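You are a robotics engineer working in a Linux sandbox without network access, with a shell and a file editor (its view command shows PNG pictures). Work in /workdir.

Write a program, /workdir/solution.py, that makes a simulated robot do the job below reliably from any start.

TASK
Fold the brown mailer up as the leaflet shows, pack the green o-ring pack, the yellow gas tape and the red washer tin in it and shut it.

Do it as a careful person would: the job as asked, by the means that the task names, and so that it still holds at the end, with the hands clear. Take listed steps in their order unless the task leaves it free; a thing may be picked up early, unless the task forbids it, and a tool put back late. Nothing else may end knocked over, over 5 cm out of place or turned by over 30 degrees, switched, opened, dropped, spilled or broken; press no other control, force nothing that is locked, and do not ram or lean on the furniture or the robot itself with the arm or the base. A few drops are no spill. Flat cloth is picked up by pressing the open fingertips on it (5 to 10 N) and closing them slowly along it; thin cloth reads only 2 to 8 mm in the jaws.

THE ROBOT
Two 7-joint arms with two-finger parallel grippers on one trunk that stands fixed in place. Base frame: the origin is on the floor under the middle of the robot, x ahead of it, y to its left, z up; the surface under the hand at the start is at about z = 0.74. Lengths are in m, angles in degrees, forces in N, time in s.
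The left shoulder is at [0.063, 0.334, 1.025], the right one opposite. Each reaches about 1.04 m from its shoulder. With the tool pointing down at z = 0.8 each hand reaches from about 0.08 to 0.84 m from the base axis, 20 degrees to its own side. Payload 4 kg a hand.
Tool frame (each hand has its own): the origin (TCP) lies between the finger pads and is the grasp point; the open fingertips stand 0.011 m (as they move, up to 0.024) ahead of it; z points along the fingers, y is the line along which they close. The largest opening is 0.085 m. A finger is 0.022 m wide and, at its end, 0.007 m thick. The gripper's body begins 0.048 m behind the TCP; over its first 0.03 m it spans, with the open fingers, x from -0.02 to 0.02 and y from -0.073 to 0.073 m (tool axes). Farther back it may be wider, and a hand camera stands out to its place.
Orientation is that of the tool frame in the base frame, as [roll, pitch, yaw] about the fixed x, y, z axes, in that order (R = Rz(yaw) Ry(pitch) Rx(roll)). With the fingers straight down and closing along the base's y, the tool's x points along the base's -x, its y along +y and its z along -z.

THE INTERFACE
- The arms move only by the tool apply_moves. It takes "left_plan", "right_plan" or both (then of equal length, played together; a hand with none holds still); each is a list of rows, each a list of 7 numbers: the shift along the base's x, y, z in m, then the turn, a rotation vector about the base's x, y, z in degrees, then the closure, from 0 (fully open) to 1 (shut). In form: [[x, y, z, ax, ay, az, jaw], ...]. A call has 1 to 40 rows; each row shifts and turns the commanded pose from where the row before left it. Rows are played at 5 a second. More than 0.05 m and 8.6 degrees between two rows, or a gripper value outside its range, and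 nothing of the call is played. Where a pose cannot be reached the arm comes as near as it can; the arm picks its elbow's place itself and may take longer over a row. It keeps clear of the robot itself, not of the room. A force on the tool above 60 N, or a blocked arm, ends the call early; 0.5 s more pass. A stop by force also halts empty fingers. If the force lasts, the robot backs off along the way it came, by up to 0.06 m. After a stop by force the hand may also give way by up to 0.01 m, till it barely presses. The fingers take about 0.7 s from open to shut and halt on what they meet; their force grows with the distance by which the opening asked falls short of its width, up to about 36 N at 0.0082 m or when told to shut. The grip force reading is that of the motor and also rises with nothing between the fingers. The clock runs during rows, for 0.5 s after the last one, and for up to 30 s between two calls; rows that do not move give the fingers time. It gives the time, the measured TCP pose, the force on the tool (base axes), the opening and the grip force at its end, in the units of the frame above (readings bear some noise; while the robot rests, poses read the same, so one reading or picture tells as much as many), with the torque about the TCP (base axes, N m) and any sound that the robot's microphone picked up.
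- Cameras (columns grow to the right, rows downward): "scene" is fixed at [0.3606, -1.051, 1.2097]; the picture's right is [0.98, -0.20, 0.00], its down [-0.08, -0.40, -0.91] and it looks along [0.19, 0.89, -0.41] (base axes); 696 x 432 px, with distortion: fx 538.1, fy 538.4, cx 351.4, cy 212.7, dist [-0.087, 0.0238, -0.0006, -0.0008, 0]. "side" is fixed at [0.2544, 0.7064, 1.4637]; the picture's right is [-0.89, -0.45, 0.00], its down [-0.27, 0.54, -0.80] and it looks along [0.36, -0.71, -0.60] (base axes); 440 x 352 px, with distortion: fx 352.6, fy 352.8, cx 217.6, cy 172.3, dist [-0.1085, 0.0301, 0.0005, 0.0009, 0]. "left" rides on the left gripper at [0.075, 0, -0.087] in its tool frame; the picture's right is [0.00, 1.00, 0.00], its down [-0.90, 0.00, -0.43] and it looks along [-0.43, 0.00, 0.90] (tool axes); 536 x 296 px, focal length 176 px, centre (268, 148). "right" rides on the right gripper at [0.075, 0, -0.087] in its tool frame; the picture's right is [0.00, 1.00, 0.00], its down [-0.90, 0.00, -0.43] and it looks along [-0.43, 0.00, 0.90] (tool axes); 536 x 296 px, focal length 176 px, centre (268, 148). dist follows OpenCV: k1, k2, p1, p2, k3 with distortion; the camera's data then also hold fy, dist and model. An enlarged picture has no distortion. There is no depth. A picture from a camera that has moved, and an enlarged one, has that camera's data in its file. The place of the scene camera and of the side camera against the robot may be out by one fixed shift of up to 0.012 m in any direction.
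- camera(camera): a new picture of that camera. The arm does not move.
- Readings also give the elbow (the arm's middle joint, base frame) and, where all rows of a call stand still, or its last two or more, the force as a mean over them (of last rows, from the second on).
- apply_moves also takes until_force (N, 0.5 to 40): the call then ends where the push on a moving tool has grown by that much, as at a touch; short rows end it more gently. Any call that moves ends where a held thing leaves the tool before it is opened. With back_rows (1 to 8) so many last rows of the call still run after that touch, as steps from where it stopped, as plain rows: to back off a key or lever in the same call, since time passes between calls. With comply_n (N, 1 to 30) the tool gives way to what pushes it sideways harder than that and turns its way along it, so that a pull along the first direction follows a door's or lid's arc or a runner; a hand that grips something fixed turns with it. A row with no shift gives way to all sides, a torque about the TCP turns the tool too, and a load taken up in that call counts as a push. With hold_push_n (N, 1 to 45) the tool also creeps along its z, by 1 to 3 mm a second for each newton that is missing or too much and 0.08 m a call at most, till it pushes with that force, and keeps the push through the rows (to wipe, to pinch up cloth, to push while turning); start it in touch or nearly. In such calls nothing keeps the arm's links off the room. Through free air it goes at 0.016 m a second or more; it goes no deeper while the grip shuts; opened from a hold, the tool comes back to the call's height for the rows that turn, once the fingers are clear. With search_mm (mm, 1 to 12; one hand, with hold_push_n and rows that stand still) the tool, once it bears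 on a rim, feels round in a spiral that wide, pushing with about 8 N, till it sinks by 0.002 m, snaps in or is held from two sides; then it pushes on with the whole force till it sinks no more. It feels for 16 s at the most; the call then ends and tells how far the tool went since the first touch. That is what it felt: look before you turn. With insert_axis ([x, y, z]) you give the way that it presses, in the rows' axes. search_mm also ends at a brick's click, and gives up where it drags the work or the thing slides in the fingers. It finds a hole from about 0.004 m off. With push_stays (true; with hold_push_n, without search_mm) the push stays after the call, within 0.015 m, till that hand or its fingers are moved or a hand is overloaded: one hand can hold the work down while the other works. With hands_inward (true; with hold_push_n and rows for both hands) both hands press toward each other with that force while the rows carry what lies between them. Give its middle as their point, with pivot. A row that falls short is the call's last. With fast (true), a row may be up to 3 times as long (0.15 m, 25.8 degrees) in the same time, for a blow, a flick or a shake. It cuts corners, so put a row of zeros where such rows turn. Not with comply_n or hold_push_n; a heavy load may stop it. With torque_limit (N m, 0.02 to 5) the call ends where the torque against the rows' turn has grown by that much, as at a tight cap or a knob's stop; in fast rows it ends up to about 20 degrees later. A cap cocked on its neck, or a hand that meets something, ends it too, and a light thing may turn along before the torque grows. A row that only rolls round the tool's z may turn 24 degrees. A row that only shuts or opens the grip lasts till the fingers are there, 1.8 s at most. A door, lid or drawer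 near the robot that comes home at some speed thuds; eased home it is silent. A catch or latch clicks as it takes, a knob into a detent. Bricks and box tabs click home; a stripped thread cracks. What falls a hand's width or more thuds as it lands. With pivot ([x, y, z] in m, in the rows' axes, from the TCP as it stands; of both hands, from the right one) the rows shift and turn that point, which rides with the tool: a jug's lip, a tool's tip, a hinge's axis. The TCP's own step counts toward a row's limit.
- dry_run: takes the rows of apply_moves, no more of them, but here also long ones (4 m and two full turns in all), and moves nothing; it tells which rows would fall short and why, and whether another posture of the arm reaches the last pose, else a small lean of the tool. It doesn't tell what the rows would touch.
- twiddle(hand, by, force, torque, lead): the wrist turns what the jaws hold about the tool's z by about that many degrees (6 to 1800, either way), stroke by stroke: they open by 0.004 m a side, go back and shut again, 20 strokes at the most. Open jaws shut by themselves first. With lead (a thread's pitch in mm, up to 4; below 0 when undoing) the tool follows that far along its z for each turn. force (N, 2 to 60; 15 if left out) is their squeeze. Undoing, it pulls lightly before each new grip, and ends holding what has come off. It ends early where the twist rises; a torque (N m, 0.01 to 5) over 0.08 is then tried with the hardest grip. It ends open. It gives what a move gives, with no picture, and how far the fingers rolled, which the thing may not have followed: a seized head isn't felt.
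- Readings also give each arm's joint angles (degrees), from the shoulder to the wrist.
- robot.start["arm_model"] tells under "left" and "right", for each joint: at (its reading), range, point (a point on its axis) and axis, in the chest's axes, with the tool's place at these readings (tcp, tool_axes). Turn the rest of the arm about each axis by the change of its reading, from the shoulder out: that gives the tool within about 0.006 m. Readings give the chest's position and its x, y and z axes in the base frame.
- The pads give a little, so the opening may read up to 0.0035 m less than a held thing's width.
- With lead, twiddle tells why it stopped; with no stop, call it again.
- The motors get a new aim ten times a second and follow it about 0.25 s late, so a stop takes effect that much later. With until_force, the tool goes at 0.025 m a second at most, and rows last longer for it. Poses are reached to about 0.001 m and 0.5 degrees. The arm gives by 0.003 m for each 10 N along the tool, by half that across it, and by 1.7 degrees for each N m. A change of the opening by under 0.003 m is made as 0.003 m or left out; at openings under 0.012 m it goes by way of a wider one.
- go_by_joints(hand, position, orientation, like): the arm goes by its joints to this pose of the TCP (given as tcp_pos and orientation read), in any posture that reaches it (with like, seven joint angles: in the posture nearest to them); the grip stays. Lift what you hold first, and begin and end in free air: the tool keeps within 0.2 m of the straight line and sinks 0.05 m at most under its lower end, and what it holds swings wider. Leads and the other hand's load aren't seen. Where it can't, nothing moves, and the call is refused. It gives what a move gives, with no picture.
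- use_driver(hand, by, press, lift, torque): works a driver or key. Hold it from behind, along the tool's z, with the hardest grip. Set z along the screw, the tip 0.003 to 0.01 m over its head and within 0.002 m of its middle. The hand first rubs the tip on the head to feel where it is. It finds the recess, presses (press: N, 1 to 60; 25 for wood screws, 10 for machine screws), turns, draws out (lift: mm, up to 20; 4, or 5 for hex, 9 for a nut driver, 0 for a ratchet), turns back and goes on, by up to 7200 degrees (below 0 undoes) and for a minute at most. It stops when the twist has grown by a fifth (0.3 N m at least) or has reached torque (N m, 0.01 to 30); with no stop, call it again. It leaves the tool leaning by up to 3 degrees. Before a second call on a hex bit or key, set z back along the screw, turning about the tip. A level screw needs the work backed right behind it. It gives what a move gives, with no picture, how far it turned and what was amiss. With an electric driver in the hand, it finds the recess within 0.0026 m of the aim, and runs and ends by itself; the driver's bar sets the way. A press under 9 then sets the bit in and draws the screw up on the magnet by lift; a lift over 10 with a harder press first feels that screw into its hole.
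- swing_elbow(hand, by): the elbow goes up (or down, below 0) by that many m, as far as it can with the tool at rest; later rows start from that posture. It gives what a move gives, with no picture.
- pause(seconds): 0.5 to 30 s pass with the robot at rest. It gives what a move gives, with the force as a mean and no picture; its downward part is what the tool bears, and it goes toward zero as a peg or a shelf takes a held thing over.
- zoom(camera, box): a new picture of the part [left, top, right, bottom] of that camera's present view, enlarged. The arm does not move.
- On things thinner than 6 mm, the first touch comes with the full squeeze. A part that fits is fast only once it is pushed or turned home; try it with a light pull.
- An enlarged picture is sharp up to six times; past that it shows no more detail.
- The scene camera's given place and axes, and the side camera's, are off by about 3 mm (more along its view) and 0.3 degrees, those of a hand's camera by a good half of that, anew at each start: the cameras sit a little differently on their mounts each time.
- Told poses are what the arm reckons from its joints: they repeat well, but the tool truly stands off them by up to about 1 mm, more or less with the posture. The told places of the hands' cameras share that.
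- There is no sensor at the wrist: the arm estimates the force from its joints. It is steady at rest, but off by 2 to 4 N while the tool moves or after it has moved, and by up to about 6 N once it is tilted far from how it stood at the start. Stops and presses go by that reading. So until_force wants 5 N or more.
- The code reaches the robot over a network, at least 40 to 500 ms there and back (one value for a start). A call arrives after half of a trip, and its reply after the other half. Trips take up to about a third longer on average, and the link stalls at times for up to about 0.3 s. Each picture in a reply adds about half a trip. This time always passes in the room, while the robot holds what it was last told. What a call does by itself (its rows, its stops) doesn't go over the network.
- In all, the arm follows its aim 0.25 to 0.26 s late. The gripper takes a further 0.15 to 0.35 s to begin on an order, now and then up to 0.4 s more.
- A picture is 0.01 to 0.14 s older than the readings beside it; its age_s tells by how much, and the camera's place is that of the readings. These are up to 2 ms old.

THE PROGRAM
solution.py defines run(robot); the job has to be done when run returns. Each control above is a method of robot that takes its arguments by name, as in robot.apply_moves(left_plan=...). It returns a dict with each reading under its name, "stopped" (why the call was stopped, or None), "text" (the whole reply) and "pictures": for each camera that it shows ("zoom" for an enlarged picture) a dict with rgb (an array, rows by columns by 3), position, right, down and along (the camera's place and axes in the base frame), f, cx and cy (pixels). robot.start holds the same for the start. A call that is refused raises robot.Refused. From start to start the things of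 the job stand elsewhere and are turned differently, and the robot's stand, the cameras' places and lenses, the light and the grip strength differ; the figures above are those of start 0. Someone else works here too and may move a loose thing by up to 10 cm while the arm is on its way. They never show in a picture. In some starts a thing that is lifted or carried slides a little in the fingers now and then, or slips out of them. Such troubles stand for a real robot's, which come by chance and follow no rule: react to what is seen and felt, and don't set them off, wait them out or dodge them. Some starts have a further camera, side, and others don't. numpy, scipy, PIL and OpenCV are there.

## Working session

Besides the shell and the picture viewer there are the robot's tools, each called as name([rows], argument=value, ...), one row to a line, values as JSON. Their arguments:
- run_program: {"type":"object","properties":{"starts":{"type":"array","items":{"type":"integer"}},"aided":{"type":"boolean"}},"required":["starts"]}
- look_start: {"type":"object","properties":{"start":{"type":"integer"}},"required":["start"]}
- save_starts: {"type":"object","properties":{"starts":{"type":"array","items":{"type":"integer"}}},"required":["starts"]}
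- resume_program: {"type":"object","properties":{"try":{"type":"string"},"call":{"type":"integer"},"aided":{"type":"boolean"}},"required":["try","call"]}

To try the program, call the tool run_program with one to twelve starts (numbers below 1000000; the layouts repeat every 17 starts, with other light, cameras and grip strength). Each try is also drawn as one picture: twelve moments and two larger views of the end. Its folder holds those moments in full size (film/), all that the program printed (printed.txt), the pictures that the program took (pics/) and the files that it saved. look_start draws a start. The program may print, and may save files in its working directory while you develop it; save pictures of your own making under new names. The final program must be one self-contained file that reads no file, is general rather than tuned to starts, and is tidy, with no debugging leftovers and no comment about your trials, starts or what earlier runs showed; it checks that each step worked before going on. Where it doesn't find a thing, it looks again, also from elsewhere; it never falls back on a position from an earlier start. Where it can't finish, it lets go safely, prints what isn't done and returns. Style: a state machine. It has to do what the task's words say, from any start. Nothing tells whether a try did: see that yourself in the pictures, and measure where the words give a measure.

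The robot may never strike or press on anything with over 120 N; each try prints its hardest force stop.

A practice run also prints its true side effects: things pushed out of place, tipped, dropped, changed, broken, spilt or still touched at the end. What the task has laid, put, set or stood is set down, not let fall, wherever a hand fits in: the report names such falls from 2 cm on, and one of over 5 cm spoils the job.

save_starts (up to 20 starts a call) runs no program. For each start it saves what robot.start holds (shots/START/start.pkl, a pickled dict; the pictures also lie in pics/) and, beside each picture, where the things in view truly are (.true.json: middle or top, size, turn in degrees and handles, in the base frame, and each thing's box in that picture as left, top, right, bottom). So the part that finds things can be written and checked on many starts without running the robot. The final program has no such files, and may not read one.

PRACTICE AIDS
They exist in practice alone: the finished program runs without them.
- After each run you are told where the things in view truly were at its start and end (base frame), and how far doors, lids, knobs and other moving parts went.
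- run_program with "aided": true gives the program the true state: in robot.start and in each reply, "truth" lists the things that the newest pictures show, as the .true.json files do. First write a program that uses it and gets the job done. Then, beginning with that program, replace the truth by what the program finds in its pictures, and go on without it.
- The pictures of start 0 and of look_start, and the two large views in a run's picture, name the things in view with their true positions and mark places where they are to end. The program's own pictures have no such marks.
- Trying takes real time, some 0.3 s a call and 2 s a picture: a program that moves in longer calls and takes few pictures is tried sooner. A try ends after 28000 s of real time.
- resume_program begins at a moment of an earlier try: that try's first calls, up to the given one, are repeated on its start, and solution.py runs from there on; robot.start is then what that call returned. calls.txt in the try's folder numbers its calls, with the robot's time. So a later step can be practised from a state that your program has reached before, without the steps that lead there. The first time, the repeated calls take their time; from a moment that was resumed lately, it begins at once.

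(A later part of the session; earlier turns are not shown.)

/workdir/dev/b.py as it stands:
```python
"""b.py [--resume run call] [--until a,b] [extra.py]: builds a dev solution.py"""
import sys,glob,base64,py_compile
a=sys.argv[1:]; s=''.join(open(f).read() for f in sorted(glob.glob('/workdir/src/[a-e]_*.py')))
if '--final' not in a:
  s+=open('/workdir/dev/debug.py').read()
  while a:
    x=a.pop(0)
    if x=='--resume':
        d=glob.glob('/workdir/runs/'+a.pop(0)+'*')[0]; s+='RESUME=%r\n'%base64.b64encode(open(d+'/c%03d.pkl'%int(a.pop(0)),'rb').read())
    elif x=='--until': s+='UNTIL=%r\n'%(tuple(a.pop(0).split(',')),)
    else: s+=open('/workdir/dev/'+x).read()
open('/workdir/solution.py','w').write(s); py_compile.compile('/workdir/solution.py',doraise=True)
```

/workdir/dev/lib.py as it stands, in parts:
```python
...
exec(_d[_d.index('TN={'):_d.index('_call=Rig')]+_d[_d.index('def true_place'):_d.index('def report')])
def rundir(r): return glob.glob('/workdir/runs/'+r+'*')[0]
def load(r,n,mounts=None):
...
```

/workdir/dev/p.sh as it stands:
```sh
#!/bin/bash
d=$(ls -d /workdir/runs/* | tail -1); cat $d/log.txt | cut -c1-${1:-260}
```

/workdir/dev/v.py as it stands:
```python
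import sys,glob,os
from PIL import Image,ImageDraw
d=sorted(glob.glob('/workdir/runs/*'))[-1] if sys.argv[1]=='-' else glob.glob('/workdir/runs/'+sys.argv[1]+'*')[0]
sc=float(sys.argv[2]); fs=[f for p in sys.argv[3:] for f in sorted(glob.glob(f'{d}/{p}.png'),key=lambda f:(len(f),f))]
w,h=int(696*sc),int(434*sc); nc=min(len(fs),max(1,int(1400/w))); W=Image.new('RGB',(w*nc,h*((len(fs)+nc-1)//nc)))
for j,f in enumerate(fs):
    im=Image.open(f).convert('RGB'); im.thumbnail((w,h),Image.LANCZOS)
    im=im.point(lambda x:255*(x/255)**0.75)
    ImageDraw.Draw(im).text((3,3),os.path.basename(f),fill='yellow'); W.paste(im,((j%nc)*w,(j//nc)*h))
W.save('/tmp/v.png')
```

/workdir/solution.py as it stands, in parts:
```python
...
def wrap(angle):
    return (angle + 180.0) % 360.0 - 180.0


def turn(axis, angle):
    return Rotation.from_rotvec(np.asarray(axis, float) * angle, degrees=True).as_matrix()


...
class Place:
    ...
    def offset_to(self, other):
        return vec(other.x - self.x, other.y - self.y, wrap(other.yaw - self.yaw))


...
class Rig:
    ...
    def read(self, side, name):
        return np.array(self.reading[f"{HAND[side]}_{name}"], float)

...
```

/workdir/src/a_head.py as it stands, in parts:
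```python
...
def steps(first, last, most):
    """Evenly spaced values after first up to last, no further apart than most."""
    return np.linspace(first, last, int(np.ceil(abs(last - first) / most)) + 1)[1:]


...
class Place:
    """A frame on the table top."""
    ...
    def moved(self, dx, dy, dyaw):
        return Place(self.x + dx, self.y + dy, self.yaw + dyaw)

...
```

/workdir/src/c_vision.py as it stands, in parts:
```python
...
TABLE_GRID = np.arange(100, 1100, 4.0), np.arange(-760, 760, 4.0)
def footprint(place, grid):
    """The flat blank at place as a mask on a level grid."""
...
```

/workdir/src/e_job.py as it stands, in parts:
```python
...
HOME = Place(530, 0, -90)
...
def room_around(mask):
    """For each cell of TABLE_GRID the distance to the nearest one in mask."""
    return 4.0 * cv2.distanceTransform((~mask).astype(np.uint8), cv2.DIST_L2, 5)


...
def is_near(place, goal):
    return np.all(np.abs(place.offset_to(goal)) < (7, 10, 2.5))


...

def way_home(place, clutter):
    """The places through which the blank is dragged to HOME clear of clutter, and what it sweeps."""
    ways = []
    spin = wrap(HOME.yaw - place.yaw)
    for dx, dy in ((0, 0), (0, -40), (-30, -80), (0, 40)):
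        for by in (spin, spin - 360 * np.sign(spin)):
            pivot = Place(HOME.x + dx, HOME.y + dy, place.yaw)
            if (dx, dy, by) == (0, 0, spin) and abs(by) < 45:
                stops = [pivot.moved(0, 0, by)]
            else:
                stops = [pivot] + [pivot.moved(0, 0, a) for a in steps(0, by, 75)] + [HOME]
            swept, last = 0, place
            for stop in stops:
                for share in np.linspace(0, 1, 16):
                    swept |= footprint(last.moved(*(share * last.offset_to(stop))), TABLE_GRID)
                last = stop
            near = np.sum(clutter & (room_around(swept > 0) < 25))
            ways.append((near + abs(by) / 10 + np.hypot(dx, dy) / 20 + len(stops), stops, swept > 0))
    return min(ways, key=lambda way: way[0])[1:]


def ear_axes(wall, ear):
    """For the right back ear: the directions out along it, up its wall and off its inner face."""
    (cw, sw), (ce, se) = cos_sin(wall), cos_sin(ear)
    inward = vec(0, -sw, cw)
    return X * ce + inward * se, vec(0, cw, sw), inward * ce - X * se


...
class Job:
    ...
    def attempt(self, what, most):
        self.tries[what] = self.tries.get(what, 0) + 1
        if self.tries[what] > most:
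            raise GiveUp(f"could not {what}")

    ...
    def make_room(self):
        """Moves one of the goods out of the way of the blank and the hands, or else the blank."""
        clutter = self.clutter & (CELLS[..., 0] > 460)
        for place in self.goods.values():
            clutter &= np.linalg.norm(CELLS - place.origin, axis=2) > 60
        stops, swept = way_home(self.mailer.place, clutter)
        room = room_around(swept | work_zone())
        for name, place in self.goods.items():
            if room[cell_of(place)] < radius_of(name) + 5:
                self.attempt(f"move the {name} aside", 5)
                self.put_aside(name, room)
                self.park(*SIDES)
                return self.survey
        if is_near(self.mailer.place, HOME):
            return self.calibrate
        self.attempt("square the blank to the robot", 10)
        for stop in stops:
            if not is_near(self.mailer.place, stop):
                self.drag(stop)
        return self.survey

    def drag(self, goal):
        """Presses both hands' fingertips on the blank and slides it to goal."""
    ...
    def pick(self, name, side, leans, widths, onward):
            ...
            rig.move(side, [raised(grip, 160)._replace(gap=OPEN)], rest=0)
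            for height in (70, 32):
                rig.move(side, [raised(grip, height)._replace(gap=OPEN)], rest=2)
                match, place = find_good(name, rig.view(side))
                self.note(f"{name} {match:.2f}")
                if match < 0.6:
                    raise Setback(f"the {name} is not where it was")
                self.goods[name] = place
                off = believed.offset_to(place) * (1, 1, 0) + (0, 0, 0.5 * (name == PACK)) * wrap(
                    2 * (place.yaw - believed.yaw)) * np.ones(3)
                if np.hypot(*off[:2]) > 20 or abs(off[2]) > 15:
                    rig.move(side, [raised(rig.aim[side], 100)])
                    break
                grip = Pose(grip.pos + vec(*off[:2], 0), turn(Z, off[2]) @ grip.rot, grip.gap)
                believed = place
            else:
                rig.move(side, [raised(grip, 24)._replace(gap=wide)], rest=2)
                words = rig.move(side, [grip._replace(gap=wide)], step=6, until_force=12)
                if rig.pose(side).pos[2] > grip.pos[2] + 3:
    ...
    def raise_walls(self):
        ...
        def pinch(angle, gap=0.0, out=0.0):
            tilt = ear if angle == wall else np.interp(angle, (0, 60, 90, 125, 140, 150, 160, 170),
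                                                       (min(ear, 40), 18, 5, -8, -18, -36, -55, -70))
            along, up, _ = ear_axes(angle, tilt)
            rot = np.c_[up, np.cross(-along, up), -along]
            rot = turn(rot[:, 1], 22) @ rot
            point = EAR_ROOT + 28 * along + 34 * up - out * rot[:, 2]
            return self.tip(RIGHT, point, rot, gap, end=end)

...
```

```bash
cd /workdir; ls runs | tail -10; sed -n '/^def run/,$p' runs/038_start1/solution.py | head -80; cat dev/lib2.py
```

```text
035_start1
036_start1
037_start1
038_start1
039_start1
040_start1
041_start1
042_start1
043_start11
043_start14
def run(robot):
    try: main(robot)
    except Halt: print('HALT')
class Bot:
    def __init__(s,robot):
        s.r=robot; s.last=robot.start; s.n=0
        s.jaw={h:float(np.clip(1-s.last[h+'_finger_gap']/0.085,0,1)) for h in('left','right')}
        for h in s.jaw:
            if s.jaw[h]>0.97: s.jaw[h]=1.
        s.cmd={h:s.pose(h) for h in s.jaw}
        s.cams=dict(robot.start.get('pictures',{})); s.things={}; s.absorb(s.last)
    def pose(s,h):
        return np.array(s.last[h+'_tcp_pos']),Rot.from_euler('xyz',s.last[h+'_orientation'],degrees=True).as_matrix()
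    def force(s,h): return np.array(s.last.get(h+'_mean force',s.last[h+'_ft_force']))
    def absorb(s,r):
        if 'left_tcp_pos' in r: s.last=r
        if 'truth' in r:
            s.fresh={t['name'].replace('brown mailer ',''):t for t in r['truth']}
            s.things.update(s.fresh)
        return r
    def call(s,name,**k):
        s.n+=1
        return s.absorb(getattr(s.r,name)(**k))
    def angles(s,tag=''):
        m=s.fresh.get('brown mailer',{})
        print(f'{s.last["t"]} {tag}',m.get('centre'),m.get('yaw'),m.get('tilt'),' '.join((''.join(w[0] for w in n.split()) if ' ' in n else n)+'=%.0f'%t['now'] for n,t in sorted(s.fresh.items()) if 'now' in t))
    def extra(s):
        return [l for l in s.last['text'].split('\n') if not l.startswith(('left_','right_','chest','t:','left joints','right joints'))]
    def show(s,tag='',hands=('left','right')):
        print(f'{s.last["t"]} {tag}',*[f'{h[0].upper()} tip={s.tip(h).round(1)} e={((s.pose(h)[0]-s.cmd[h][0])*1000).round(1)} F={(s.F.R.T@s.force(h)).round(1)} g={s.last[h+"_finger_gap"]}' for h in hands],[x[:130] for x in s.extra() if 'by as much as was asked' not in x] or '')
    def tip(s,h):
        p,R=s.pose(h); return s.F.inv(p+R[:,2]*0.024)
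    def path(s,step=0.03,turn=7.,hold=0,raw=None,**hands):
        """hands: left=[(p,R,jaw),...] same number of waypoints"""
        kw=raw or {}
        n=len(next(iter(hands.values())))
        rows={h:[] for h in hands}; cur={h:(*s.cmd[h],s.jaw[h]) for h in hands}; marks=[]
        for i in range(n):
            tg={}
            for h in hands:
                w=tuple(hands[h][i])+(None,)*3
                tg[h]=tuple(c if x is None else x for x,c in zip(w,cur[h]))
            d={h:(np.array(tg[h][0])-cur[h][0],Rot.from_matrix(tg[h][1]@cur[h][1].T).as_rotvec(degrees=True)) for h in hands}
            k=max(1,*[int(np.ceil(max(np.linalg.norm(a)/step,np.linalg.norm(b)/turn)-1e-6)) for a,b in d.values()])
            for h in hands:
                for j in range(k):
                    rows[h].append([*(d[h][0]/k),*(d[h][1]/k),float(cur[h][2]+(tg[h][2]-cur[h][2])*(j+1)/k)])
                cur[h]=(np.array(tg[h][0],float),tg[h][1],tg[h][2])
        for h in hands: rows[h]+=[[0,0,0,0,0,0,float(cur[h][2])]]*hold
        N=len(rows[h])
        for i in range(0,N,40):
            r=s.call('apply_moves',**{h+'_plan':[[float(x) for x in q] for q in rows[h][i:i+40]] for h in hands},**kw)
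            short='out of reach' in r['text']
            if r['stopped'] or short: break
        for h in hands:
            s.jaw[h]=cur[h][2]
            s.cmd[h]=s.pose(h) if (r['stopped'] or short or 'hold_push_n' in kw or 'comply_n' in kw) else cur[h][:2]
        if r['stopped'] and 'left the tool' in r['stopped']: raise Slip
        if short or (r['stopped'] and 'by as much as was asked' not in r['stopped']): s.show('STOP',list(hands)); print(s.extra()); s.snap('scene','fail'); raise Halt
        return r
    def go(s,h,p=None,R=None,jaw=None,step=0.04,turn=8.,hold=0,**kw):
        return s.path(step=step,turn=turn,hold=hold,raw=kw,**{h:[(p,R,jaw)]})
    def snap(s,cam,name=None,box=None):
        r=s.call('zoom',camera=cam,box=[int(x) for x in box]) if box is not None else s.call('camera',camera=cam)
        pic=r['pictures']['zoom' if box is not None else cam]
        if name: Image.fromarray(pic['rgb']).save(name+'.png'); pickle.dump(pic,open(name+'.pkl','wb'))
        return pic
    def snap_at(s,cam,P,half,name=None):
        if cam in('left','right'):
            p,R=s.pose(cam); c=dict(position=p+R@A(.075,0,-.087),right=R@A(0,1,0),down=R@A(-.902,0,-.431),along=R@A(-.431,0,.902),f=175.8,cx=268,cy=148,rgb=np.zeros((296,536)))
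        else:
            if cam not in s.cams: s.cams[cam]=s.snap(cam)
            c=s.cams[cam]
        d=np.array(P)-c['position']; z=d@c['along']
        x,y=c['cx']+c['f']*(d@c['right'])/z,c['cy']+c['f']*(d@c['down'])/z; w=half*c['f']/z
        H,W=c['rgb'].shape[:2]
        return s.snap(cam,name,[max(0,x-w),max(0,y-w*H/W),min(W,x+w),min(H,y+w*H/W)])

class Arm:
    def __init__(s,model,chest):

HAND={1:'right',-1:'left'}
def reach(gap): return 24-(56.75-np.sqrt(57**2-(gap/2-5.3)**2))
def att(az,tilt,cam):
    """box-frame attitude for the right hand"""
    return Rv(Rz(az)@A(0,1,0),tilt)@Rz(cam+180)@DOWN
MU=np.diag([-1.,1,1]); MV=np.diag([1.,-1,1])
def flipv(R): return MV@R@MV
def W(F,s,P,R,gap=0.,f=0,x=0,dz=0):
    """waypoint: box point P (mm) at the tip; f=+-1 picks a finger's inner edge (tool y), for side s"""
    t=np.array(P,float)-R@A(x,f*gap/2,reach(gap)-dz)
    if s<0: t=MU@t; R=MU@R@MV
    return F(*t),F.R@R,float(np.clip(1-gap/85,0,1))
def slerp(R0,R1,t): return Rot.from_rotvec(Rot.from_matrix(R1@R0.T).as_rotvec()*t).as_matrix()@R0
def mv(b,s,wps,step=0.04,turn=8.,hold=0,**kw):
    for k in range(4):
        try: return b.path(step=step,turn=turn,hold=hold,raw=kw,**{HAND[s]:wps})
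        except Slip: print('slip stop'); wps=wps[-1:]
def jmp(b,s,w,flip=False):
    h=HAND[s]; p,R=b.pose(h)
    if abs(b.jaw[h]-w[2])>0.02: b.go(h,jaw=w[2])
    jump(b,h,w[0],w[1],flip)
def up(b,s,d=0.1):
    p,R=b.pose(HAND[s]); mv(b,s,[(p+A(0,0,d),R,None)])
def check(b,s,wps,tag=''):
    arm=b.arms[HAND[s]]; q=arm.best(*wps[0][:2])[0]; worst=0; mm=np.full(7,999.)
    for w in wps:
        q,e,P=arm.ik(w[0],w[1],q,n=25); worst=max(worst,e); mm=np.minimum(mm,np.minimum(q-arm.rng[:,0],arm.rng[:,1]-q))
    return f'{tag} err {worst*1000:.1f} margins {mm.round(0)}'
def st(b,tag,s=None):
    m=b.fresh.get('brown mailer'); G=b.F
    o=f'#{b.n} {tag}: '+' '.join(f'{h[0].upper()} e={(G.R.T@(b.pose(h)[0]-b.cmd[h][0])*1000).round(1)} F={(G.R.T@b.force(h)).round(1)} g={b.last[h+"_finger_gap"]*1000:.1f}' for h in ([HAND[s]] if s else ('left','right')))
    if m: o+=f" box={G.inv(A(*m['centre'])).round(0)} {m['yaw']-G.yaw:.0f} {m['tilt']}"
    o+=' | '+' '.join((''.join(w[0] for w in n.split()) if ' ' in n else n)+'=%.0f'%t['now'] for n,t in sorted(b.fresh.items()) if 'now' in t and abs(t['now'])>0.6)
    x=[x[:150] for x in b.extra() if 'by as much as was asked' not in x]
    print(' '.join(o.split()),x or '')
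```

```bash
cd /workdir; python3 - <<'E'
p='src/e_job.py'; s=open(p).read()
s=s.replace("rot = turn(rot[:, 1], 22) @ rot","rot = turn(rot[:, 1], -22) @ rot")
old=s[s.index("                off = believed.offset_to(place) * (1, 1, 0)"):s.index("                if np.hypot(*off[:2]) > 20")]
s=s.replace(old,"""                off = believed.offset_to(place)
                off[2] = wrap(2 * off[2]) / 2
""")
open(p,'w').write(s)
E
python3 dev/b.py --until pack; grep -n "def main" -A40 runs/038_start1/solution.py | tail -50
```

```text
344:def main(robot):
345-    b=setup(robot); F=b.F=tf(b); R=att(0,0,0)
346-    jmp(b,1,LW(F,1,90,(25,0,200),R,40))
347-    mv(b,1,[LW(F,1,90,(25,0,108),R,40)],hold=1); mv(b,1,[LW(F,1,90,(25,0,108),R,0)],hold=4); st(b,'held')
348-    wing(b,-1); b.snap_at('scene',F(0,0,130),0.3,'s0')
349-    tuck(b,1); b.snap_at('scene',F(0,0,130),0.3,'s1')
350-    wing(b,1); b.snap_at('side',F(0,0,130),0.3,'s2')
351-    unwing(b,1,90); b.snap_at('scene',F(0,0,130),0.3,'s3'); st(b,'end')
```

run_program(starts=[1,4,11], aided=true)

```text
start 1: the program ran to its end; ended at 224 s after 107 calls; force stops 0; side effects: none; picture: runs/044_start1/film.png
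truly, at the start (base frame, m): brown mailer middle [0.564, -0.061, 0.741], turned -89.0 degrees; green o-ring pack middle [0.703, -0.289, 0.748], turned 65.0 degrees; brown mailer inside top [0.568, -0.061, 0.743], turned -89.0 degrees; yellow gas tape middle [0.573, -0.407, 0.748], turned -91.0 degrees; red washer tin middle [0.624, 0.303, 0.748], turned 99.0 degrees; brown mailer left front ear middle [0.469, 0.058, 0.741], turned to -0.0 degrees (shut 90.0, open 0.0); brown mailer left outer wall middle [0.561, 0.072, 0.741], turned to -0.0 degrees (shut 90.0, open 0.0); brown mailer left wall top middle [0.56, 0.11, 0.741], turned to 0.0 degrees (shut 90.0, open 0.0); brown mailer left inner wall middle [0.559, 0.147, 0.741], turned to 0.0 degrees (shut 90.0, open 0.0); brown mailer front wall middle [0.47, -0.063, 0.741], turned to 0.0 degrees (shut 90.0, open 0.0); brown mailer right inner wall middle [0.568, -0.269, 0.741], turned to 0.0 degrees (shut 90.0, open 0.0); brown mailer right front ear middle [0.474, -0.184, 0.741], turned to -0.0 degrees (shut 90.0, open 0.0); brown mailer right wall top middle [0.568, -0.232, 0.741], turned to 0.0 degrees (shut 90.0, open 0.0); brown mailer right outer wall middle [0.567, -0.194, 0.741], turned to -0.0 degrees (shut 90.0, open 0.0); brown mailer left back ear middle [0.653, 0.062, 0.741], turned to 0.0 degrees (shut 90.0, open 0.0); brown mailer back wall middle [0.657, -0.059, 0.741], turned to -0.0 degrees (shut 90.0, open 0.0)
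truly, at the end (base frame, m): brown mailer middle [0.536, -0.005, 0.741], turned -91.0 degrees; green o-ring pack middle [0.694, -0.388, 0.748], turned 65.0 degrees; brown mailer inside top [0.54, -0.005, 0.743], turned -91.0 degrees; yellow gas tape middle [0.573, -0.407, 0.748], turned -91.0 degrees; red washer tin middle [0.653, 0.34, 0.748], turned 99.0 degrees; brown mailer right inner wall middle [0.534, -0.213, 0.742], turned to -0.0 degrees (shut 90.0, open 0.0); brown mailer left inner wall middle [0.539, 0.203, 0.742], turned to 0.0 degrees (shut 90.0, open 0.0); brown mailer right front ear middle [0.443, -0.12, 0.758], turned to 37.8 degrees (shut 90.0, open 0.0); brown mailer right wall top middle [0.534, -0.176, 0.742], turned to 0.0 degrees (shut 90.0, open 0.0); brown mailer left wall top middle [0.538, 0.166, 0.742], turned to 0.0 degrees (shut 90.0, open 0.0); brown mailer left front ear middle [0.446, 0.117, 0.742], turned to 0.0 degrees (shut 90.0, open 0.0); brown mailer right outer wall middle [0.534, -0.138, 0.742], turned to 0.0 degrees (shut 90.0, open 0.0); brown mailer left outer wall middle [0.538, 0.128, 0.742], turned to 0.0 degrees (shut 90.0, open 0.0); brown mailer right back ear middle [0.627, -0.122, 0.758], turned to 37.5 degrees (shut 90.0, open 0.0); brown mailer left back ear middle [0.63, 0.115, 0.742], turned to 0.0 degrees (shut 90.0, open 0.0); brown mailer front wall middle [0.443, -0.004, 0.742], turned to 0.3 degrees (shut 90.0, open 0.0)
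truly, parts that move: brown mailer left front ear turns from 90 (shut) to 0 (open) degrees: -0 at the start, -0 to -0 on the way, 0 at the end; brown mailer left outer wall turns from 90 (shut) to 0 (open) degrees: -0 at the start, -0 to -0 on the way, 0 at the end; brown mailer left wall top turns from 90 (shut) to 0 (open) degrees: 0 at the start, 0 to 0 on the way, 0 at the end; brown mailer left inner wall turns from 90 (shut) to 0 (open) degrees: 0 at the start, 0 to 0 on the way, 0 at the end; brown mailer front wall turns from 90 (shut) to 0 (open) degrees: 0 at the start, 0 to 0.3 on the way, 0.3 at the end; brown mailer right inner wall turns from 90 (shut) to 0 (open) degrees: 0 at the start, 0 to 0 on the way, -0 at the end; brown mailer right front ear turns from 90 (shut) to 0 (open) degrees: -0 at the start, -0 to 79.1 on the way, 37.8 at the end; brown mailer right wall top turns from 90 (shut) to 0 (open) degrees: 0 at the start, 0 to 0 on the way, 0 at the end

start 4: the program ran to its end; ended at 191 s after 84 calls; force stops 0; side effects: none; picture: runs/044_start4/film.png
truly, at the start (base frame, m): brown mailer middle [0.557, -0.058, 0.741], turned -98.0 degrees; green o-ring pack middle [0.724, -0.319, 0.748], turned -162.0 degrees; brown mailer inside top [0.561, -0.059, 0.743], turned -98.0 degrees; yellow gas tape middle [0.584, -0.442, 0.748], turned 42.0 degrees; red washer tin middle [0.679, 0.296, 0.748], turned 62.0 degrees; brown mailer left outer wall middle [0.575, 0.073, 0.741], turned to -0.0 degrees (shut 90.0, open 0.0); brown mailer left wall top middle [0.58, 0.111, 0.741], turned to 0.0 degrees (shut 90.0, open 0.0); brown mailer left front ear middle [0.482, 0.074, 0.741], turned to -0.0 degrees (shut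 90.0, open 0.0); brown mailer left inner wall middle [0.585, 0.148, 0.741], turned to 0.0 degrees (shut 90.0, open 0.0); brown mailer left back ear middle [0.665, 0.049, 0.741], turned to 0.0 degrees (shut 90.0, open 0.0); brown mailer front wall middle [0.465, -0.046, 0.741], turned to 0.0 degrees (shut 90.0, open 0.0); brown mailer right inner wall middle [0.529, -0.264, 0.741], turned to 0.0 degrees (shut 90.0, open 0.0); brown mailer right wall top middle [0.534, -0.228, 0.741], turned to 0.0 degrees (shut 90.0, open 0.0); brown mailer right front ear middle [0.449, -0.166, 0.741], turned to -0.0 degrees (shut 90.0, open 0.0); brown mailer right outer wall middle [0.539, -0.19, 0.741], turned to -0.0 degrees (shut 90.0, open 0.0); brown mailer back wall middle [0.65, -0.071, 0.741], turned to -0.0 degrees (shut 90.0, open 0.0)
truly, at the end (base frame, m): brown mailer middle [0.532, -0.003, 0.742], turned -91.0 degrees; green o-ring pack middle [0.724, -0.319, 0.748], turned -162.0 degrees; brown mailer inside top [0.536, -0.003, 0.743], turned -91.0 degrees; yellow gas tape middle [0.584, -0.442, 0.748], turned 42.0 degrees; red washer tin middle [0.655, 0.344, 0.748], turned 61.0 degrees; brown mailer right inner wall middle [0.528, -0.211, 0.742], turned to -0.0 degrees (shut 90.0, open 0.0); brown mailer left inner wall middle [0.536, 0.205, 0.742], turned to -0.0 degrees (shut 90.0, open 0.0); brown mailer right wall top middle [0.528, -0.174, 0.742], turned to 0.0 degrees (shut 90.0, open 0.0); brown mailer right front ear middle [0.437, -0.117, 0.758], turned to 37.9 degrees (shut 90.0, open 0.0); brown mailer left wall top middle [0.535, 0.168, 0.742], turned to 0.0 degrees (shut 90.0, open 0.0); brown mailer left front ear middle [0.442, 0.12, 0.742],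 turned to 0.0 degrees (shut 90.0, open 0.0); brown mailer right outer wall middle [0.529, -0.136, 0.742], turned to 0.0 degrees (shut 90.0, open 0.0); brown mailer left outer wall middle [0.534, 0.13, 0.742], turned to 0.0 degrees (shut 90.0, open 0.0); brown mailer right back ear middle [0.621, -0.121, 0.758], turned to 37.6 degrees (shut 90.0, open 0.0); brown mailer left back ear middle [0.626, 0.116, 0.742], turned to 0.0 degrees (shut 90.0, open 0.0); brown mailer front wall middle [0.438, -0.001, 0.742], turned to 0.2 degrees (shut 90.0, open 0.0)
truly, parts that move: brown mailer left outer wall turns from 90 (shut) to 0 (open) degrees: -0 at the start, -0 to -0 on the way, 0 at the end; brown mailer left wall top turns from 90 (shut) to 0 (open) degrees: 0 at the start, 0 to 0 on the way, 0 at the end; brown mailer left front ear turns from 90 (shut) to 0 (open) degrees: -0 at the start, -0 to -0 on the way, 0 at the end; brown mailer left inner wall turns from 90 (shut) to 0 (open) degrees: 0 at the start, 0 to 0 on the way, -0 at the end; brown mailer left back ear turns from 90 (shut) to 0 (open) degrees: 0 at the start, 0 to 0 on the way, 0 at the end; brown mailer front wall turns from 90 (shut) to 0 (open) degrees: 0 at the start, 0 to 0.2 on the way, 0.2 at the end; brown mailer right inner wall turns from 90 (shut) to 0 (open) degrees: 0 at the start, 0 to 0 on the way, -0 at the end; brown mailer right wall top turns from 90 (shut) to 0 (open) degrees: 0 at the start, 0 to 0 on the way, 0 at the end

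start 11: the program ran to its end; ended at 399 s after 164 calls; force stops 0; side effects: none; picture: runs/044_start11/film.png
truly, at the start (base frame, m): brown mailer middle [0.565, 0.026, 0.741], turned 114.0 degrees; green o-ring pack middle [0.668, -0.266, 0.748], turned -145.0 degrees; brown mailer inside top [0.561, 0.024, 0.743], turned 114.0 degrees; yellow gas tape middle [0.431, -0.293, 0.748], turned 57.0 degrees; red washer tin middle [0.573, 0.335, 0.748], turned 84.0 degrees; brown mailer left lid wing middle [0.442, -0.153, 0.741], turned to 0.0 degrees (shut 90.0, open 0.0); brown mailer left back ear middle [0.53, -0.122, 0.741], turned to 0.0 degrees (shut 90.0, open 0.0); brown mailer left inner wall middle [0.65, -0.164, 0.741], turned to 0.0 degrees (shut 90.0, open 0.0); brown mailer left wall top middle [0.635, -0.13, 0.741], turned to 0.0 degrees (shut 90.0, open 0.0); brown mailer right back ear middle [0.431, 0.099, 0.741], turned to 0.0 degrees (shut 90.0, open 0.0); brown mailer left outer wall middle [0.619, -0.095, 0.741], turned to -0.0 degrees (shut 90.0, open 0.0); brown mailer right outer wall middle [0.511, 0.147, 0.741], turned to -0.0 degrees (shut 90.0, open 0.0); brown mailer right wall top middle [0.495, 0.182, 0.741], turned to 0.0 degrees (shut 90.0, open 0.0); brown mailer right inner wall middle [0.48, 0.216, 0.741], turned to 0.0 degrees (shut 90.0, open 0.0); brown mailer right lid wing middle [0.349, 0.053, 0.741], turned to 0.0 degrees (shut 90.0, open 0.0); brown mailer back wall middle [0.479, -0.012, 0.741], turned to -0.0 degrees (shut 90.0, open 0.0)
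truly, at the end (base frame, m): brown mailer middle [0.535, 0.005, 0.741], turned -92.0 degrees; green o-ring pack middle [0.679, -0.361, 0.748], turned -146.0 degrees; brown mailer inside top [0.539, 0.005, 0.743], turned -92.0 degrees; yellow gas tape middle [0.436, -0.424, 0.748], turned 57.0 degrees; red washer tin middle [0.655, 0.341, 0.748], turned 84.0 degrees; brown mailer right inner wall middle [0.528, -0.203, 0.742], turned to -0.0 degrees (shut 90.0, open 0.0); brown mailer left inner wall middle [0.543, 0.213, 0.742], turned to -0.0 degrees (shut 90.0, open 0.0); brown mailer left wall top middle [0.542, 0.176, 0.742], turned to 0.0 degrees (shut 90.0, open 0.0); brown mailer right wall top middle [0.529, -0.166, 0.742], turned to 0.0 degrees (shut 90.0, open 0.0); brown mailer left front ear middle [0.448, 0.13, 0.742], turned to 0.0 degrees (shut 90.0, open 0.0); brown mailer right front ear middle [0.439, -0.107, 0.758], turned to 38.0 degrees (shut 90.0, open 0.0); brown mailer left outer wall middle [0.54, 0.138, 0.742], turned to 0.0 degrees (shut 90.0, open 0.0); brown mailer right outer wall middle [0.531, -0.128, 0.742], turned to 0.0 degrees (shut 90.0, open 0.0); brown mailer right back ear middle [0.623, -0.114, 0.758], turned to 38.2 degrees (shut 90.0, open 0.0); brown mailer left back ear middle [0.632, 0.123, 0.742], turned to 0.1 degrees (shut 90.0, open 0.0); brown mailer front wall middle [0.442, 0.009, 0.742], turned to 0.0 degrees (shut 90.0, open 0.0)
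truly, parts that move: brown mailer left lid wing turns from 90 (shut) to 0 (open) degrees: 0 at the start, 0 to 0.1 on the way, 0.1 at the end; brown mailer left back ear turns from 90 (shut) to 0 (open) degrees: 0 at the start, 0 to 0.1 on the way, 0.1 at the end; brown mailer left inner wall turns from 90 (shut) to 0 (open) degrees: 0 at the start, 0 to 0 on the way, -0 at the end; brown mailer left wall top turns from 90 (shut) to 0 (open) degrees: 0 at the start, 0 to 0 on the way, 0 at the end; brown mailer right back ear turns from 90 (shut) to 0 (open) degrees: 0 at the start, 0 to 78.7 on the way, 38.2 at the end; brown mailer left outer wall turns from 90 (shut) to 0 (open) degrees: -0 at the start, -0 to -0 on the way, 0 at the end; brown mailer right outer wall turns from 90 (shut) to 0 (open) degrees: -0 at the start, -0 to -0 on the way, 0 at the end; brown mailer right wall top turns from 90 (shut) to 0 (open) degrees: 0 at the start, 0 to 0 on the way, 0 at the end
```

```bash
cd /workdir; cat runs/044_start1/log.txt | cut -c1-220; echo; tail -22 runs/044_start11/log.txt | cut -c1-200; grep -n "survey\|drag\|make_room" runs/044_start11/log.txt | cut -c1-160
```

```text
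#5 survey -> make_room t=2 at=[ 32. -61. 1.] err=[-2.1 -0.2 0.1]
gre@701,-290 e=[-1.6 -1. ] yel@576,-409 e=[ 3. -2.1] red@624,302 e=[-0.4 -0.6]
#11 green o-ring pack 0.87 err=[-2. -0.2 0.1]
#13 green o-ring pack 0.85 err=[-2. -0.2 0.1]
#16 gripped R lag=[-0.7 0.8 0.5] F=[0 1 2] g=68.8 err=[-2. -0.2 0.1]
#17 carried R lag=[-0.1 0.1 -0.6] F=[ 1 -1 -1] g=68.8 err=[-2. -0.2 0.1]
#18 carried R lag=[-0.3 -0.6 -1.1] F=[ 1 -1 0] g=68.8 err=[-2. -0.2 0.1]
#19 carried R lag=[-0.3 -0.3 -0.5] F=[ 1 -1 -1] g=68.8 err=[-2. -0.2 0.1]
#21 set down R lag=[0. 0. 0.] F=[ 1 -2 1] g=77.5 err=[-2. -0.2 0.1]
#27 make_room -> survey t=41 at=[ 32. -61. 1.] err=[-1.8 -0.2 -0. ]
#30 survey -> make_room t=43 at=[ 32. -62. 1.] err=[-1.9 -0.9 0.2]
gre@692,-389 e=[-1.7 -0.6] yel@576,-409 e=[ 3.4 -2.3] red@623,303 e=[-0.6 -0.4]
#35 red washer tin 0.92
#37 red washer tin 0.90
#40 gripped L lag=[-0.1 0.5 1.2] F=[0 0 2] g=47.2
#41 carried L lag=[-0. -0.1 0.7] F=[-1 1 0] g=47.2
#42 carried L lag=[0. 0.1 0.4] F=[-1 1 0] g=47.2
#43 carried L lag=[ 0.1 -0.4 0.5] F=[-1 2 0] g=47.2
#45 set down L lag=[ 0.1 -0. 0. ] F=[0 1 1] g=55.2
#50 make_room -> survey t=77 at=[ 32. -62. 1.] err=[-1.6 -1. 0.1]
#53 survey -> make_room t=79 at=[ 32. -61. 1.] err=[-1.9 0.2 0.1]
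gre@692,-389 e=[-2.1 -0.7] yel@576,-409 e=[ 3.2 -2.1] red@652,340 e=[-0.7 -0.2]
#57 drag err=[-4.2 5.2 0.3]
#57 make_room -> survey t=92 at=[0. 0. 0.] err=[-4.2 5.2 0.3]
#60 survey -> make_room t=95 at=[ 3. -5. -1.] err=[-1.3 -0.3 -0.4]
gre@692,-388 e=[-1.9 0.2] yel@576,-409 e=[ 3. -2.] red@653,341 e=[-0.3 0.6]
#60 make_room -> calibrate t=95 at=[ 3. -5. -1.] err=[-1.3 -0.3 -0.4]
#74 calibrate -> lift_ears t=130 at=[ 4. -4. -1.] err=[-0.2 1. -0.3]
#81 look 0.71 at=[ 4. -4. -1.] err=[-0.4 1.2 -0.3]
#83 hold L lag=[0. 0. 0.] F=[-4 -6 25] g=85.6
#88 preload 0.5 R lag=[ 5.7 0.3 -0.2] F=[ 7 -3 1] g=85.6
#89 lifted R lag=[ 0.9 -0.4 -0.9] F=[ 3 -2 -3] g=85.3 rbe=78
#96 preload 0.7 R lag=[ 5.7 0.3 -0.5] F=[ 9 -2 2] g=85.6 err=[-2.1 1.2 -0.1] rbe=38
#97 lifted R lag=[-0.5 0.3 -0.3] F=[ 2 -2 -1] g=85.3 err=[-2.2 0.9 0.1] rfe=79
Traceback (most recent call last): File "solution.py", line 1414, in run state=job.step(state) if hasattr(job,'step') else state() ~~~~~^^ File "solution.py", line 1133, in lift_ears self.look() ~~~~~~~~~^^ File "solutio

#95 drag err=[ 9.3 -4.2 65.7]
#95 make_room -> survey t=219 at=[0. 0. 0.] err=[ 9.3 -4.2 65.7]
#98 survey -> make_room t=222 at=[-10. 4. -65.] err=[-0.1 -0.2 0.4]
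gre@675,-361 e=[-4. -0.1] yel@438,-426 e=[ 2.5 -2.2] red@654,341 e=[-0.6 -0.3]
#102 drag err=[-4.2 0.8 0.8]
#106 drag err=[-2.9 -1.6 14.2]
#106 make_room -> survey t=248 at=[0. 0. 0.] err=[-2.9 -1.6 14.2]
#109 survey -> make_room t=251 at=[ 1. -2. -14.] err=[-2. -3.2 -0.1]
gre@675,-361 e=[-3.8 -0.4] yel@438,-426 e=[ 2. -2.1] red@654,340 e=[-1. -0.5]
#113 drag err=[-3.7 -4.2 1.9]
#113 make_room -> survey t=264 at=[0. 0. 0.] err=[-3.7 -4.2 1.9]
#116 survey -> make_room t=267 at=[ 2. 6. -2.] err=[-1.1 1.6 -0.2]
gre@676,-361 e=[-3.5 -0.5] yel@439,-426 e=[ 3.3 -2. ] red@655,340 e=[ 0. -0.8]
#116 make_room -> calibrate t=267 at=[ 2. 6. -2.] err=[-1.1 1.6 -0.2]
#131 calibrate -> lift_ears t=304 at=[ 4. 5. -2.] err=[-0.1 1.2 0.1]
#138 look 0.64 at=[ 4. 6. -2.] err=[-0.1 1.5 -0.1]
#140 hold L lag=[0. 0. 0.] F=[ -5 -10 25] g=85.5
#145 preload 0.4 R lag=[ 5.6 0.5 -0.2] F=[ 7 -1 1] g=85.1
#146 lifted R lag=[ 0.2 -0. -0.5] F=[1 0 0] g=85.1 rbe=79
#153 preload 0.7 R lag=[ 5.6 -0.6 -0.7] F=[10 -2 3] g=85.5 rbe=38
#154 lifted R lag=[ 0.1 0.3 -0.7] F=[1 1 1] g=85.1 rfe=78
Traceback (most recent call last): File "solution.py", line 1414, in run state=job.step(state) if hasattr(job,'step') else state() ~~~~~^^ File "solution.py", line 1133, in lift_ears self.look() ~~~~~
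1:#5 survey -> make_room t=3 at=[ 35. 23. -156.] err=[-0.2 -3.1 -0.2]
10:#28 make_room -> survey t=70 at=[ 35. 23. -156.] err=[-0.2 -3.1 -0.2]
11:#31 survey -> make_room t=72 at=[ 35. 23. -156.] err=[-0.1 -2.9 -0.1]
20:#51 make_room -> survey t=105 at=[ 35. 23. -156.] err=[-0.1 -2.9 -0.1]
21:#54 survey -> make_room t=108 at=[ 34. 26. -156.] err=[-1.1 -0.2 -0.1]
30:#76 make_room -> survey t=175 at=[ 34. 26. -156.] err=[-1.1 -0.2 -0.1]
31:#79 survey -> make_room t=177 at=[ 35. 23. -156.] err=[-0.1 -3.2 -0.2]
33:#83 drag err=[-4. -5.1 0.1]
34:#87 drag err=[ -1. -10. 9.9]
35:#91 drag err=[ 5. -8.8 35.9]
36:#95 drag err=[ 9.3 -4.2 65.7]
37:#95 make_room -> survey t=219 at=[0. 0. 0.] err=[ 9.3 -4.2 65.7]
38:#98 survey -> make_room t=222 at=[-10. 4. -65.] err=[-0.1 -0.2 0.4]
40:#102 drag err=[-4.2 0.8 0.8]
41:#106 drag err=[-2.9 -1.6 14.2]
42:#106 make_room -> survey t=248 at=[0. 0. 0.] err=[-2.9 -1.6 14.2]
43:#109 survey -> make_room t=251 at=[ 1. -2. -14.] err=[-2. -3.2 -0.1]
45:#113 drag err=[-3.7 -4.2 1.9]
46:#113 make_room -> survey t=264 at=[0. 0. 0.] err=[-3.7 -4.2 1.9]
47:#116 survey -> make_room t=267 at=[ 2. 6. -2.] err=[-1.1 1.6 -0.2]
49:#116 make_room -> calibrate t=267 at=[ 2. 6. -2.] err=[-1.1 1.6 -0.2]
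```

```bash
cd /workdir; tail -1 runs/044_start1/log.txt; tail -1 runs/044_start11/log.txt | tail -c 500; tail -12 runs/044_start1/calls.txt | cut -c1-250; wc -l solution.py
```

```text
Traceback (most recent call last): File "solution.py", line 1414, in run state=job.step(state) if hasattr(job,'step') else state() ~~~~~^^ File "solution.py", line 1133, in lift_ears self.look() ~~~~~~~~~^^ File "solution.py", line 887, in look self.note(f"look {quality:.2f}") ~~~~~~~~~^^^^^^^^^^^^^^^^^^^^^^^ File "solution.py", line 1404, in note def note(self,tag,*sides): report(self,' '+tag,sides) ~~~~~~^^^^^^^^^^^^^^^^^^^^^ File "solution.py", line 1368, in report if t and (abs(t['now']-e)>3 or n in job.unsure): o+=f' {short(n)}={e:.0f}/{t["now"]:.0f}'+'!'*(abs(t['now']-e)>4) ~~~^^~~~~~~~~~~~~~~~~~~ TypeError: can't multiply sequence by non-int of type 'numpy.bool'
ears self.look() ~~~~~~~~~^^ File "solution.py", line 887, in look self.note(f"look {quality:.2f}") ~~~~~~~~~^^^^^^^^^^^^^^^^^^^^^^^ File "solution.py", line 1404, in note def note(self,tag,*sides): report(self,' '+tag,sides) ~~~~~~^^^^^^^^^^^^^^^^^^^^^ File "solution.py", line 1368, in report if t and (abs(t['now']-e)>3 or n in job.unsure): o+=f' {short(n)}={e:.0f}/{t["now"]:.0f}'+'!'*(abs(t['now']-e)>4) ~~~^^~~~~~~~~~~~~~~~~~~ TypeError: can't multiply sequence by non-int of type 'numpy.bool'
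96 188.6 s apply_moves
97 193.8 s apply_moves
98 196.2 s apply_moves
99 198.1 s apply_moves
100 199.9 s apply_moves
101 208.6 s go_by_joints
102 209.9 s apply_moves
103 212.8 s apply_moves
104 222.5 s go_by_joints
105 223.9 s apply_moves
106 224.1 s zoom
107 224.2 s zoom
1419 solution.py
```

```bash
cd /workdir; python3 - <<'E'
p='dev/debug.py'; s=open(p).read()
s=s.replace("""+'!'*(abs(t['now']-e)>4)""","""+'!'*int(abs(t['now']-e)>4)""")
open(p,'w').write(s)
p='src/e_job.py'; s=open(p).read()
a=s.index("def way_home"); b=s.index("def ear_axes")
s=s[:a]+'''def way_home(place, clutter):
    """Where to drag the blank next on its way HOME past the clutter, and all that this way sweeps."""
    ways = []
    spin = wrap(HOME.yaw - place.yaw)
    for dx, dy in ((0, 0), (0, -40), (-30, -80), (0, 40)):
        for by in (spin, spin - 360 * np.sign(spin)):
            pivot = Place(HOME.x + dx, HOME.y + dy, place.yaw)
            stops = [pivot.moved(0, 0, angle) for angle in steps(0, by, 60)] + [HOME]
            if np.linalg.norm(pivot.origin - place.origin) > 30 and (abs(by) > 45 or dx or dy):
                stops.insert(0, pivot)
            swept = 0
            for last, stop in zip([place] + stops, stops):
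                for share in np.linspace(0, 1, 16):
                    swept |= footprint(last.moved(*(share * last.offset_to(stop))), TABLE_GRID)
            near = np.sum(clutter & (room_around(swept > 0) < 25))
            stop = next((stop for stop in stops if not is_near(place, stop)), HOME)
            ways.append((near + abs(by) / 10 + np.hypot(dx, dy) / 10, stop, swept > 0))
    return min(ways, key=lambda way: way[0])[1:]


'''+s[b:]
s=s.replace("stops, swept = way_home(","stop, swept = way_home(")
s=s.replace('''        self.attempt("square the blank to the robot", 10)
        for stop in stops:
            if not is_near(self.mailer.place, stop):
                self.drag(stop)
''','''        self.attempt("square the blank to the robot", 16)
        self.drag(stop)
''')
open(p,'w').write(s)
E
ls runs/044_start1/c*.pkl; python3 dev/b.py --resume 044_start1 74 --until pack; ls -d runs/044_start1*
```

```text
runs/044_start1/c005.pkl
runs/044_start1/c027.pkl
runs/044_start1/c030.pkl
runs/044_start1/c050.pkl
runs/044_start1/c053.pkl
runs/044_start1/c057.pkl
runs/044_start1/c060.pkl
runs/044_start1/c074.pkl
runs/044_start1
runs/044_start11
```

```bash
cd /workdir; sed -i "s#d=glob.glob('/workdir/runs/'+a.pop(0)+'\*')\[0\]#d=sorted(glob.glob('/workdir/runs/'+a.pop(0)+'*'))[0]#" dev/b.py; sed -i "s#def rundir(r): return glob.glob('/workdir/runs/'+r+'\*')\[0\]#def rundir(r): return sorted(glob.glob('/workdir/runs/'+r+'*'))[0]#" dev/lib.py; sed -i "s#else glob.glob('/workdir/runs/'+sys.argv\[1\]+'\*')\[0\]#else sorted(glob.glob('/workdir/runs/'+sys.argv[1]+'*'))[0]#" dev/v.py; grep -n sorted dev/b.py dev/lib.py dev/v.py | cut -c1-120; python3 dev/b.py --resume 044_start1 74 --until pack
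```

```text
dev/b.py:3:a=sys.argv[1:]; s=''.join(open(f).read() for f in sorted(glob.glob('/workdir/src/[a-e]_*.py')))
dev/b.py:9:        d=sorted(glob.glob('/workdir/runs/'+a.pop(0)+'*'))[0]; s+='RESUME=%r\n'%base64.b64encode(open(d+'/c%0
dev/lib.py:3:exec(''.join(open(f).read() for f in sorted(glob.glob('/workdir/src/[a-e]_*.py'))))
dev/lib.py:21:def rundir(r): return sorted(glob.glob('/workdir/runs/'+r+'*'))[0]
dev/lib.py:24:def ids(r): return sorted(int(os.path.basename(f)[1:-4]) for f in glob.glob(rundir(r)+'/v*.pkl'))
dev/v.py:3:d=sorted(glob.glob('/workdir/runs/*'))[-1] if sys.argv[1]=='-' else sorted(glob.glob('/workdir/runs/'+sys.arg
dev/v.py:4:sc=float(sys.argv[2]); fs=[f for p in sys.argv[3:] for f in sorted(glob.glob(f'{d}/{p}.png'),key=lambda f:(le
```

resume_program(try="044_start1", call=74, aided=true)

```text
start 1: the program ran to its end; ended at 285 s after 56 calls; force stops 0; side effects: none; picture: runs/045_start1/film.png
truly, at the start (base frame, m): brown mailer middle [0.564, -0.061, 0.741], turned -89.0 degrees; green o-ring pack middle [0.703, -0.289, 0.748], turned 65.0 degrees; brown mailer inside top [0.568, -0.061, 0.743], turned -89.0 degrees; yellow gas tape middle [0.573, -0.407, 0.748], turned -91.0 degrees; red washer tin middle [0.624, 0.303, 0.748], turned 99.0 degrees; brown mailer left front ear middle [0.469, 0.058, 0.741], turned to -0.0 degrees (shut 90.0, open 0.0); brown mailer left outer wall middle [0.561, 0.072, 0.741], turned to -0.0 degrees (shut 90.0, open 0.0); brown mailer left wall top middle [0.56, 0.11, 0.741], turned to 0.0 degrees (shut 90.0, open 0.0); brown mailer left inner wall middle [0.559, 0.147, 0.741], turned to 0.0 degrees (shut 90.0, open 0.0); brown mailer front wall middle [0.47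, -0.063, 0.741], turned to 0.0 degrees (shut 90.0, open 0.0); brown mailer right inner wall middle [0.568, -0.269, 0.741], turned to 0.0 degrees (shut 90.0, open 0.0); brown mailer right front ear middle [0.474, -0.184, 0.741], turned to -0.0 degrees (shut 90.0, open 0.0); brown mailer right wall top middle [0.568, -0.232, 0.741], turned to 0.0 degrees (shut 90.0, open 0.0); brown mailer right outer wall middle [0.567, -0.194, 0.741], turned to -0.0 degrees (shut 90.0, open 0.0); brown mailer left back ear middle [0.653, 0.062, 0.741], turned to 0.0 degrees (shut 90.0, open 0.0); brown mailer back wall middle [0.657, -0.059, 0.741], turned to -0.0 degrees (shut 90.0, open 0.0)
truly, at the end (base frame, m): brown mailer middle [0.53, -0.005, 0.741], turned -92.0 degrees; green o-ring pack middle [0.694, -0.388, 0.748], turned 65.0 degrees; brown mailer inside top [0.534, -0.005, 0.743], turned -92.0 degrees; yellow gas tape middle [0.573, -0.407, 0.748], turned -91.0 degrees; red washer tin middle [0.653, 0.34, 0.748], turned 99.0 degrees; brown mailer right front ear middle [0.434, -0.117, 0.758], turned to 37.5 degrees (shut 90.0, open 0.0); brown mailer right inner wall middle [0.522, -0.212, 0.743], turned to 1.1 degrees (shut 90.0, open 0.0); brown mailer right wall top middle [0.523, -0.175, 0.742], turned to 1.0 degrees (shut 90.0, open 0.0); brown mailer right lid wing middle [0.587, -0.119, 0.868], turned to 0.0 degrees (shut 90.0, open 0.0); brown mailer right outer wall middle [0.525, -0.137, 0.742], turned to 0.2 degrees (shut 90.0, open 0.0); brown mailer right back ear middle [0.589, -0.128, 0.775], turned to -10.0 degrees (shut 90.0, open 0.0); brown mailer front wall middle [0.437, -0.001, 0.742], turned to 0.9 degrees (shut 90.0, open 0.0); brown mailer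 left lid wing middle [0.595, 0.106, 0.868], turned to 0.0 degrees (shut 90.0, open 0.0); brown mailer lid middle [0.591, -0.007, 0.868], turned to 0.0 degrees (shut 90.0, open 0.0); brown mailer tuck flap middle [0.592, -0.007, 0.956], turned to 0.0 degrees (shut 90.0, open 0.0); brown mailer left inner wall middle [0.537, 0.203, 0.742], turned to 0.0 degrees (shut 90.0, open 0.0)
truly, parts that move: brown mailer left front ear turns from 90 (shut) to 0 (open) degrees: -0 at the start, -0 to -0 on the way, 0 at the end; brown mailer left outer wall turns from 90 (shut) to 0 (open) degrees: -0 at the start, -0 to -0 on the way, 0 at the end; brown mailer left wall top turns from 90 (shut) to 0 (open) degrees: 0 at the start, 0 to 0.1 on the way, 0.1 at the end; brown mailer left inner wall turns from 90 (shut) to 0 (open) degrees: 0 at the start, 0 to 0 on the way, 0 at the end; brown mailer front wall turns from 90 (shut) to 0 (open) degrees: 0 at the start, 0 to 2.4 on the way, 0.9 at the end; brown mailer right inner wall turns from 90 (shut) to 0 (open) degrees: 0 at the start, 0 to 2 on the way, 1.1 at the end; brown mailer right front ear turns from 90 (shut) to 0 (open) degrees: -0 at the start, -0 to 78.1 on the way, 37.5 at the end; brown mailer right wall top turns from 90 (shut) to 0 (open) degrees: 0 at the start, 0 to 2.4 on the way, 1 at the end
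```

```bash
cd /workdir; dev/p.sh 220
```

```text
#83 look 0.72 at=[ 4. -4. -1.] err=[-0.5 1.4 -0.3]
#85 hold L lag=[0. 0. 0.] F=[-5 -6 26] g=85.6
#90 preload 0.4 R lag=[ 5.5 0.1 -0.2] F=[ 6 -2 2] g=85.3
#91 lifted R lag=[ 0.9 -1. -0.9] F=[ 1 1 -1] g=85.3 rbe=78
#98 preload 0.5 R lag=[ 5.6 0.5 -0.2] F=[ 9 -1 2] g=85.6 err=[-2.3 1.2 -0.2] rbe=37
#99 lifted R lag=[ 0.7 0.1 -0. ] F=[ 3 -2 0] g=85.3 err=[-2.3 0.7 0.1] rfe=78
#109 look 0.67 at=[ 6. -4. -1.] err=[-0.3 0.9 -0.1] rfe=36/38 rbe=36/37
#109 lift_ears -> lift_ears t=221 at=[ 6. -4. -1.] err=[-0.3 0.9 -0.1]
#109 lift_ears -> raise_walls t=221 at=[ 6. -4. -1.] err=[-0.3 0.9 -0.1]
#114 pinched R lag=[ 1.5 -2.4 0.9] F=[2 0 0] g=2.7
#119 over 165 R lag=[-0.2 -0.7 4.4] F=[0 1 4] g=3.2 err=[12.7 -0.2 -2. ] bw=157 rbe=-63 lbe=-58
#127 look 0.74 at=[-1. -4. -2.] err=[-0.5 0.5 -0. ] bw=90/? lid=-3/? rbe=-10/-10 lbe=-32/?
#127 raise_walls -> raise_walls t=268 at=[-1. -4. -2.] err=[-0.5 0.5 -0. ]
#130 apply_moves ['right hand out of reach, approached as far as the arm can: row 4 (row 4: joint 4 at its end (1 is at the shoulder); short by 0.007 m and 0.0 degrees)']
Traceback (most recent call last): File "solution.py", line 1411, in run state=job.step(state) if hasattr(job,'step') else state() ~~~~~^^ File "solution.py", line 1156, in raise_walls rig.move(RIGHT, [outside, pinch(wal
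```

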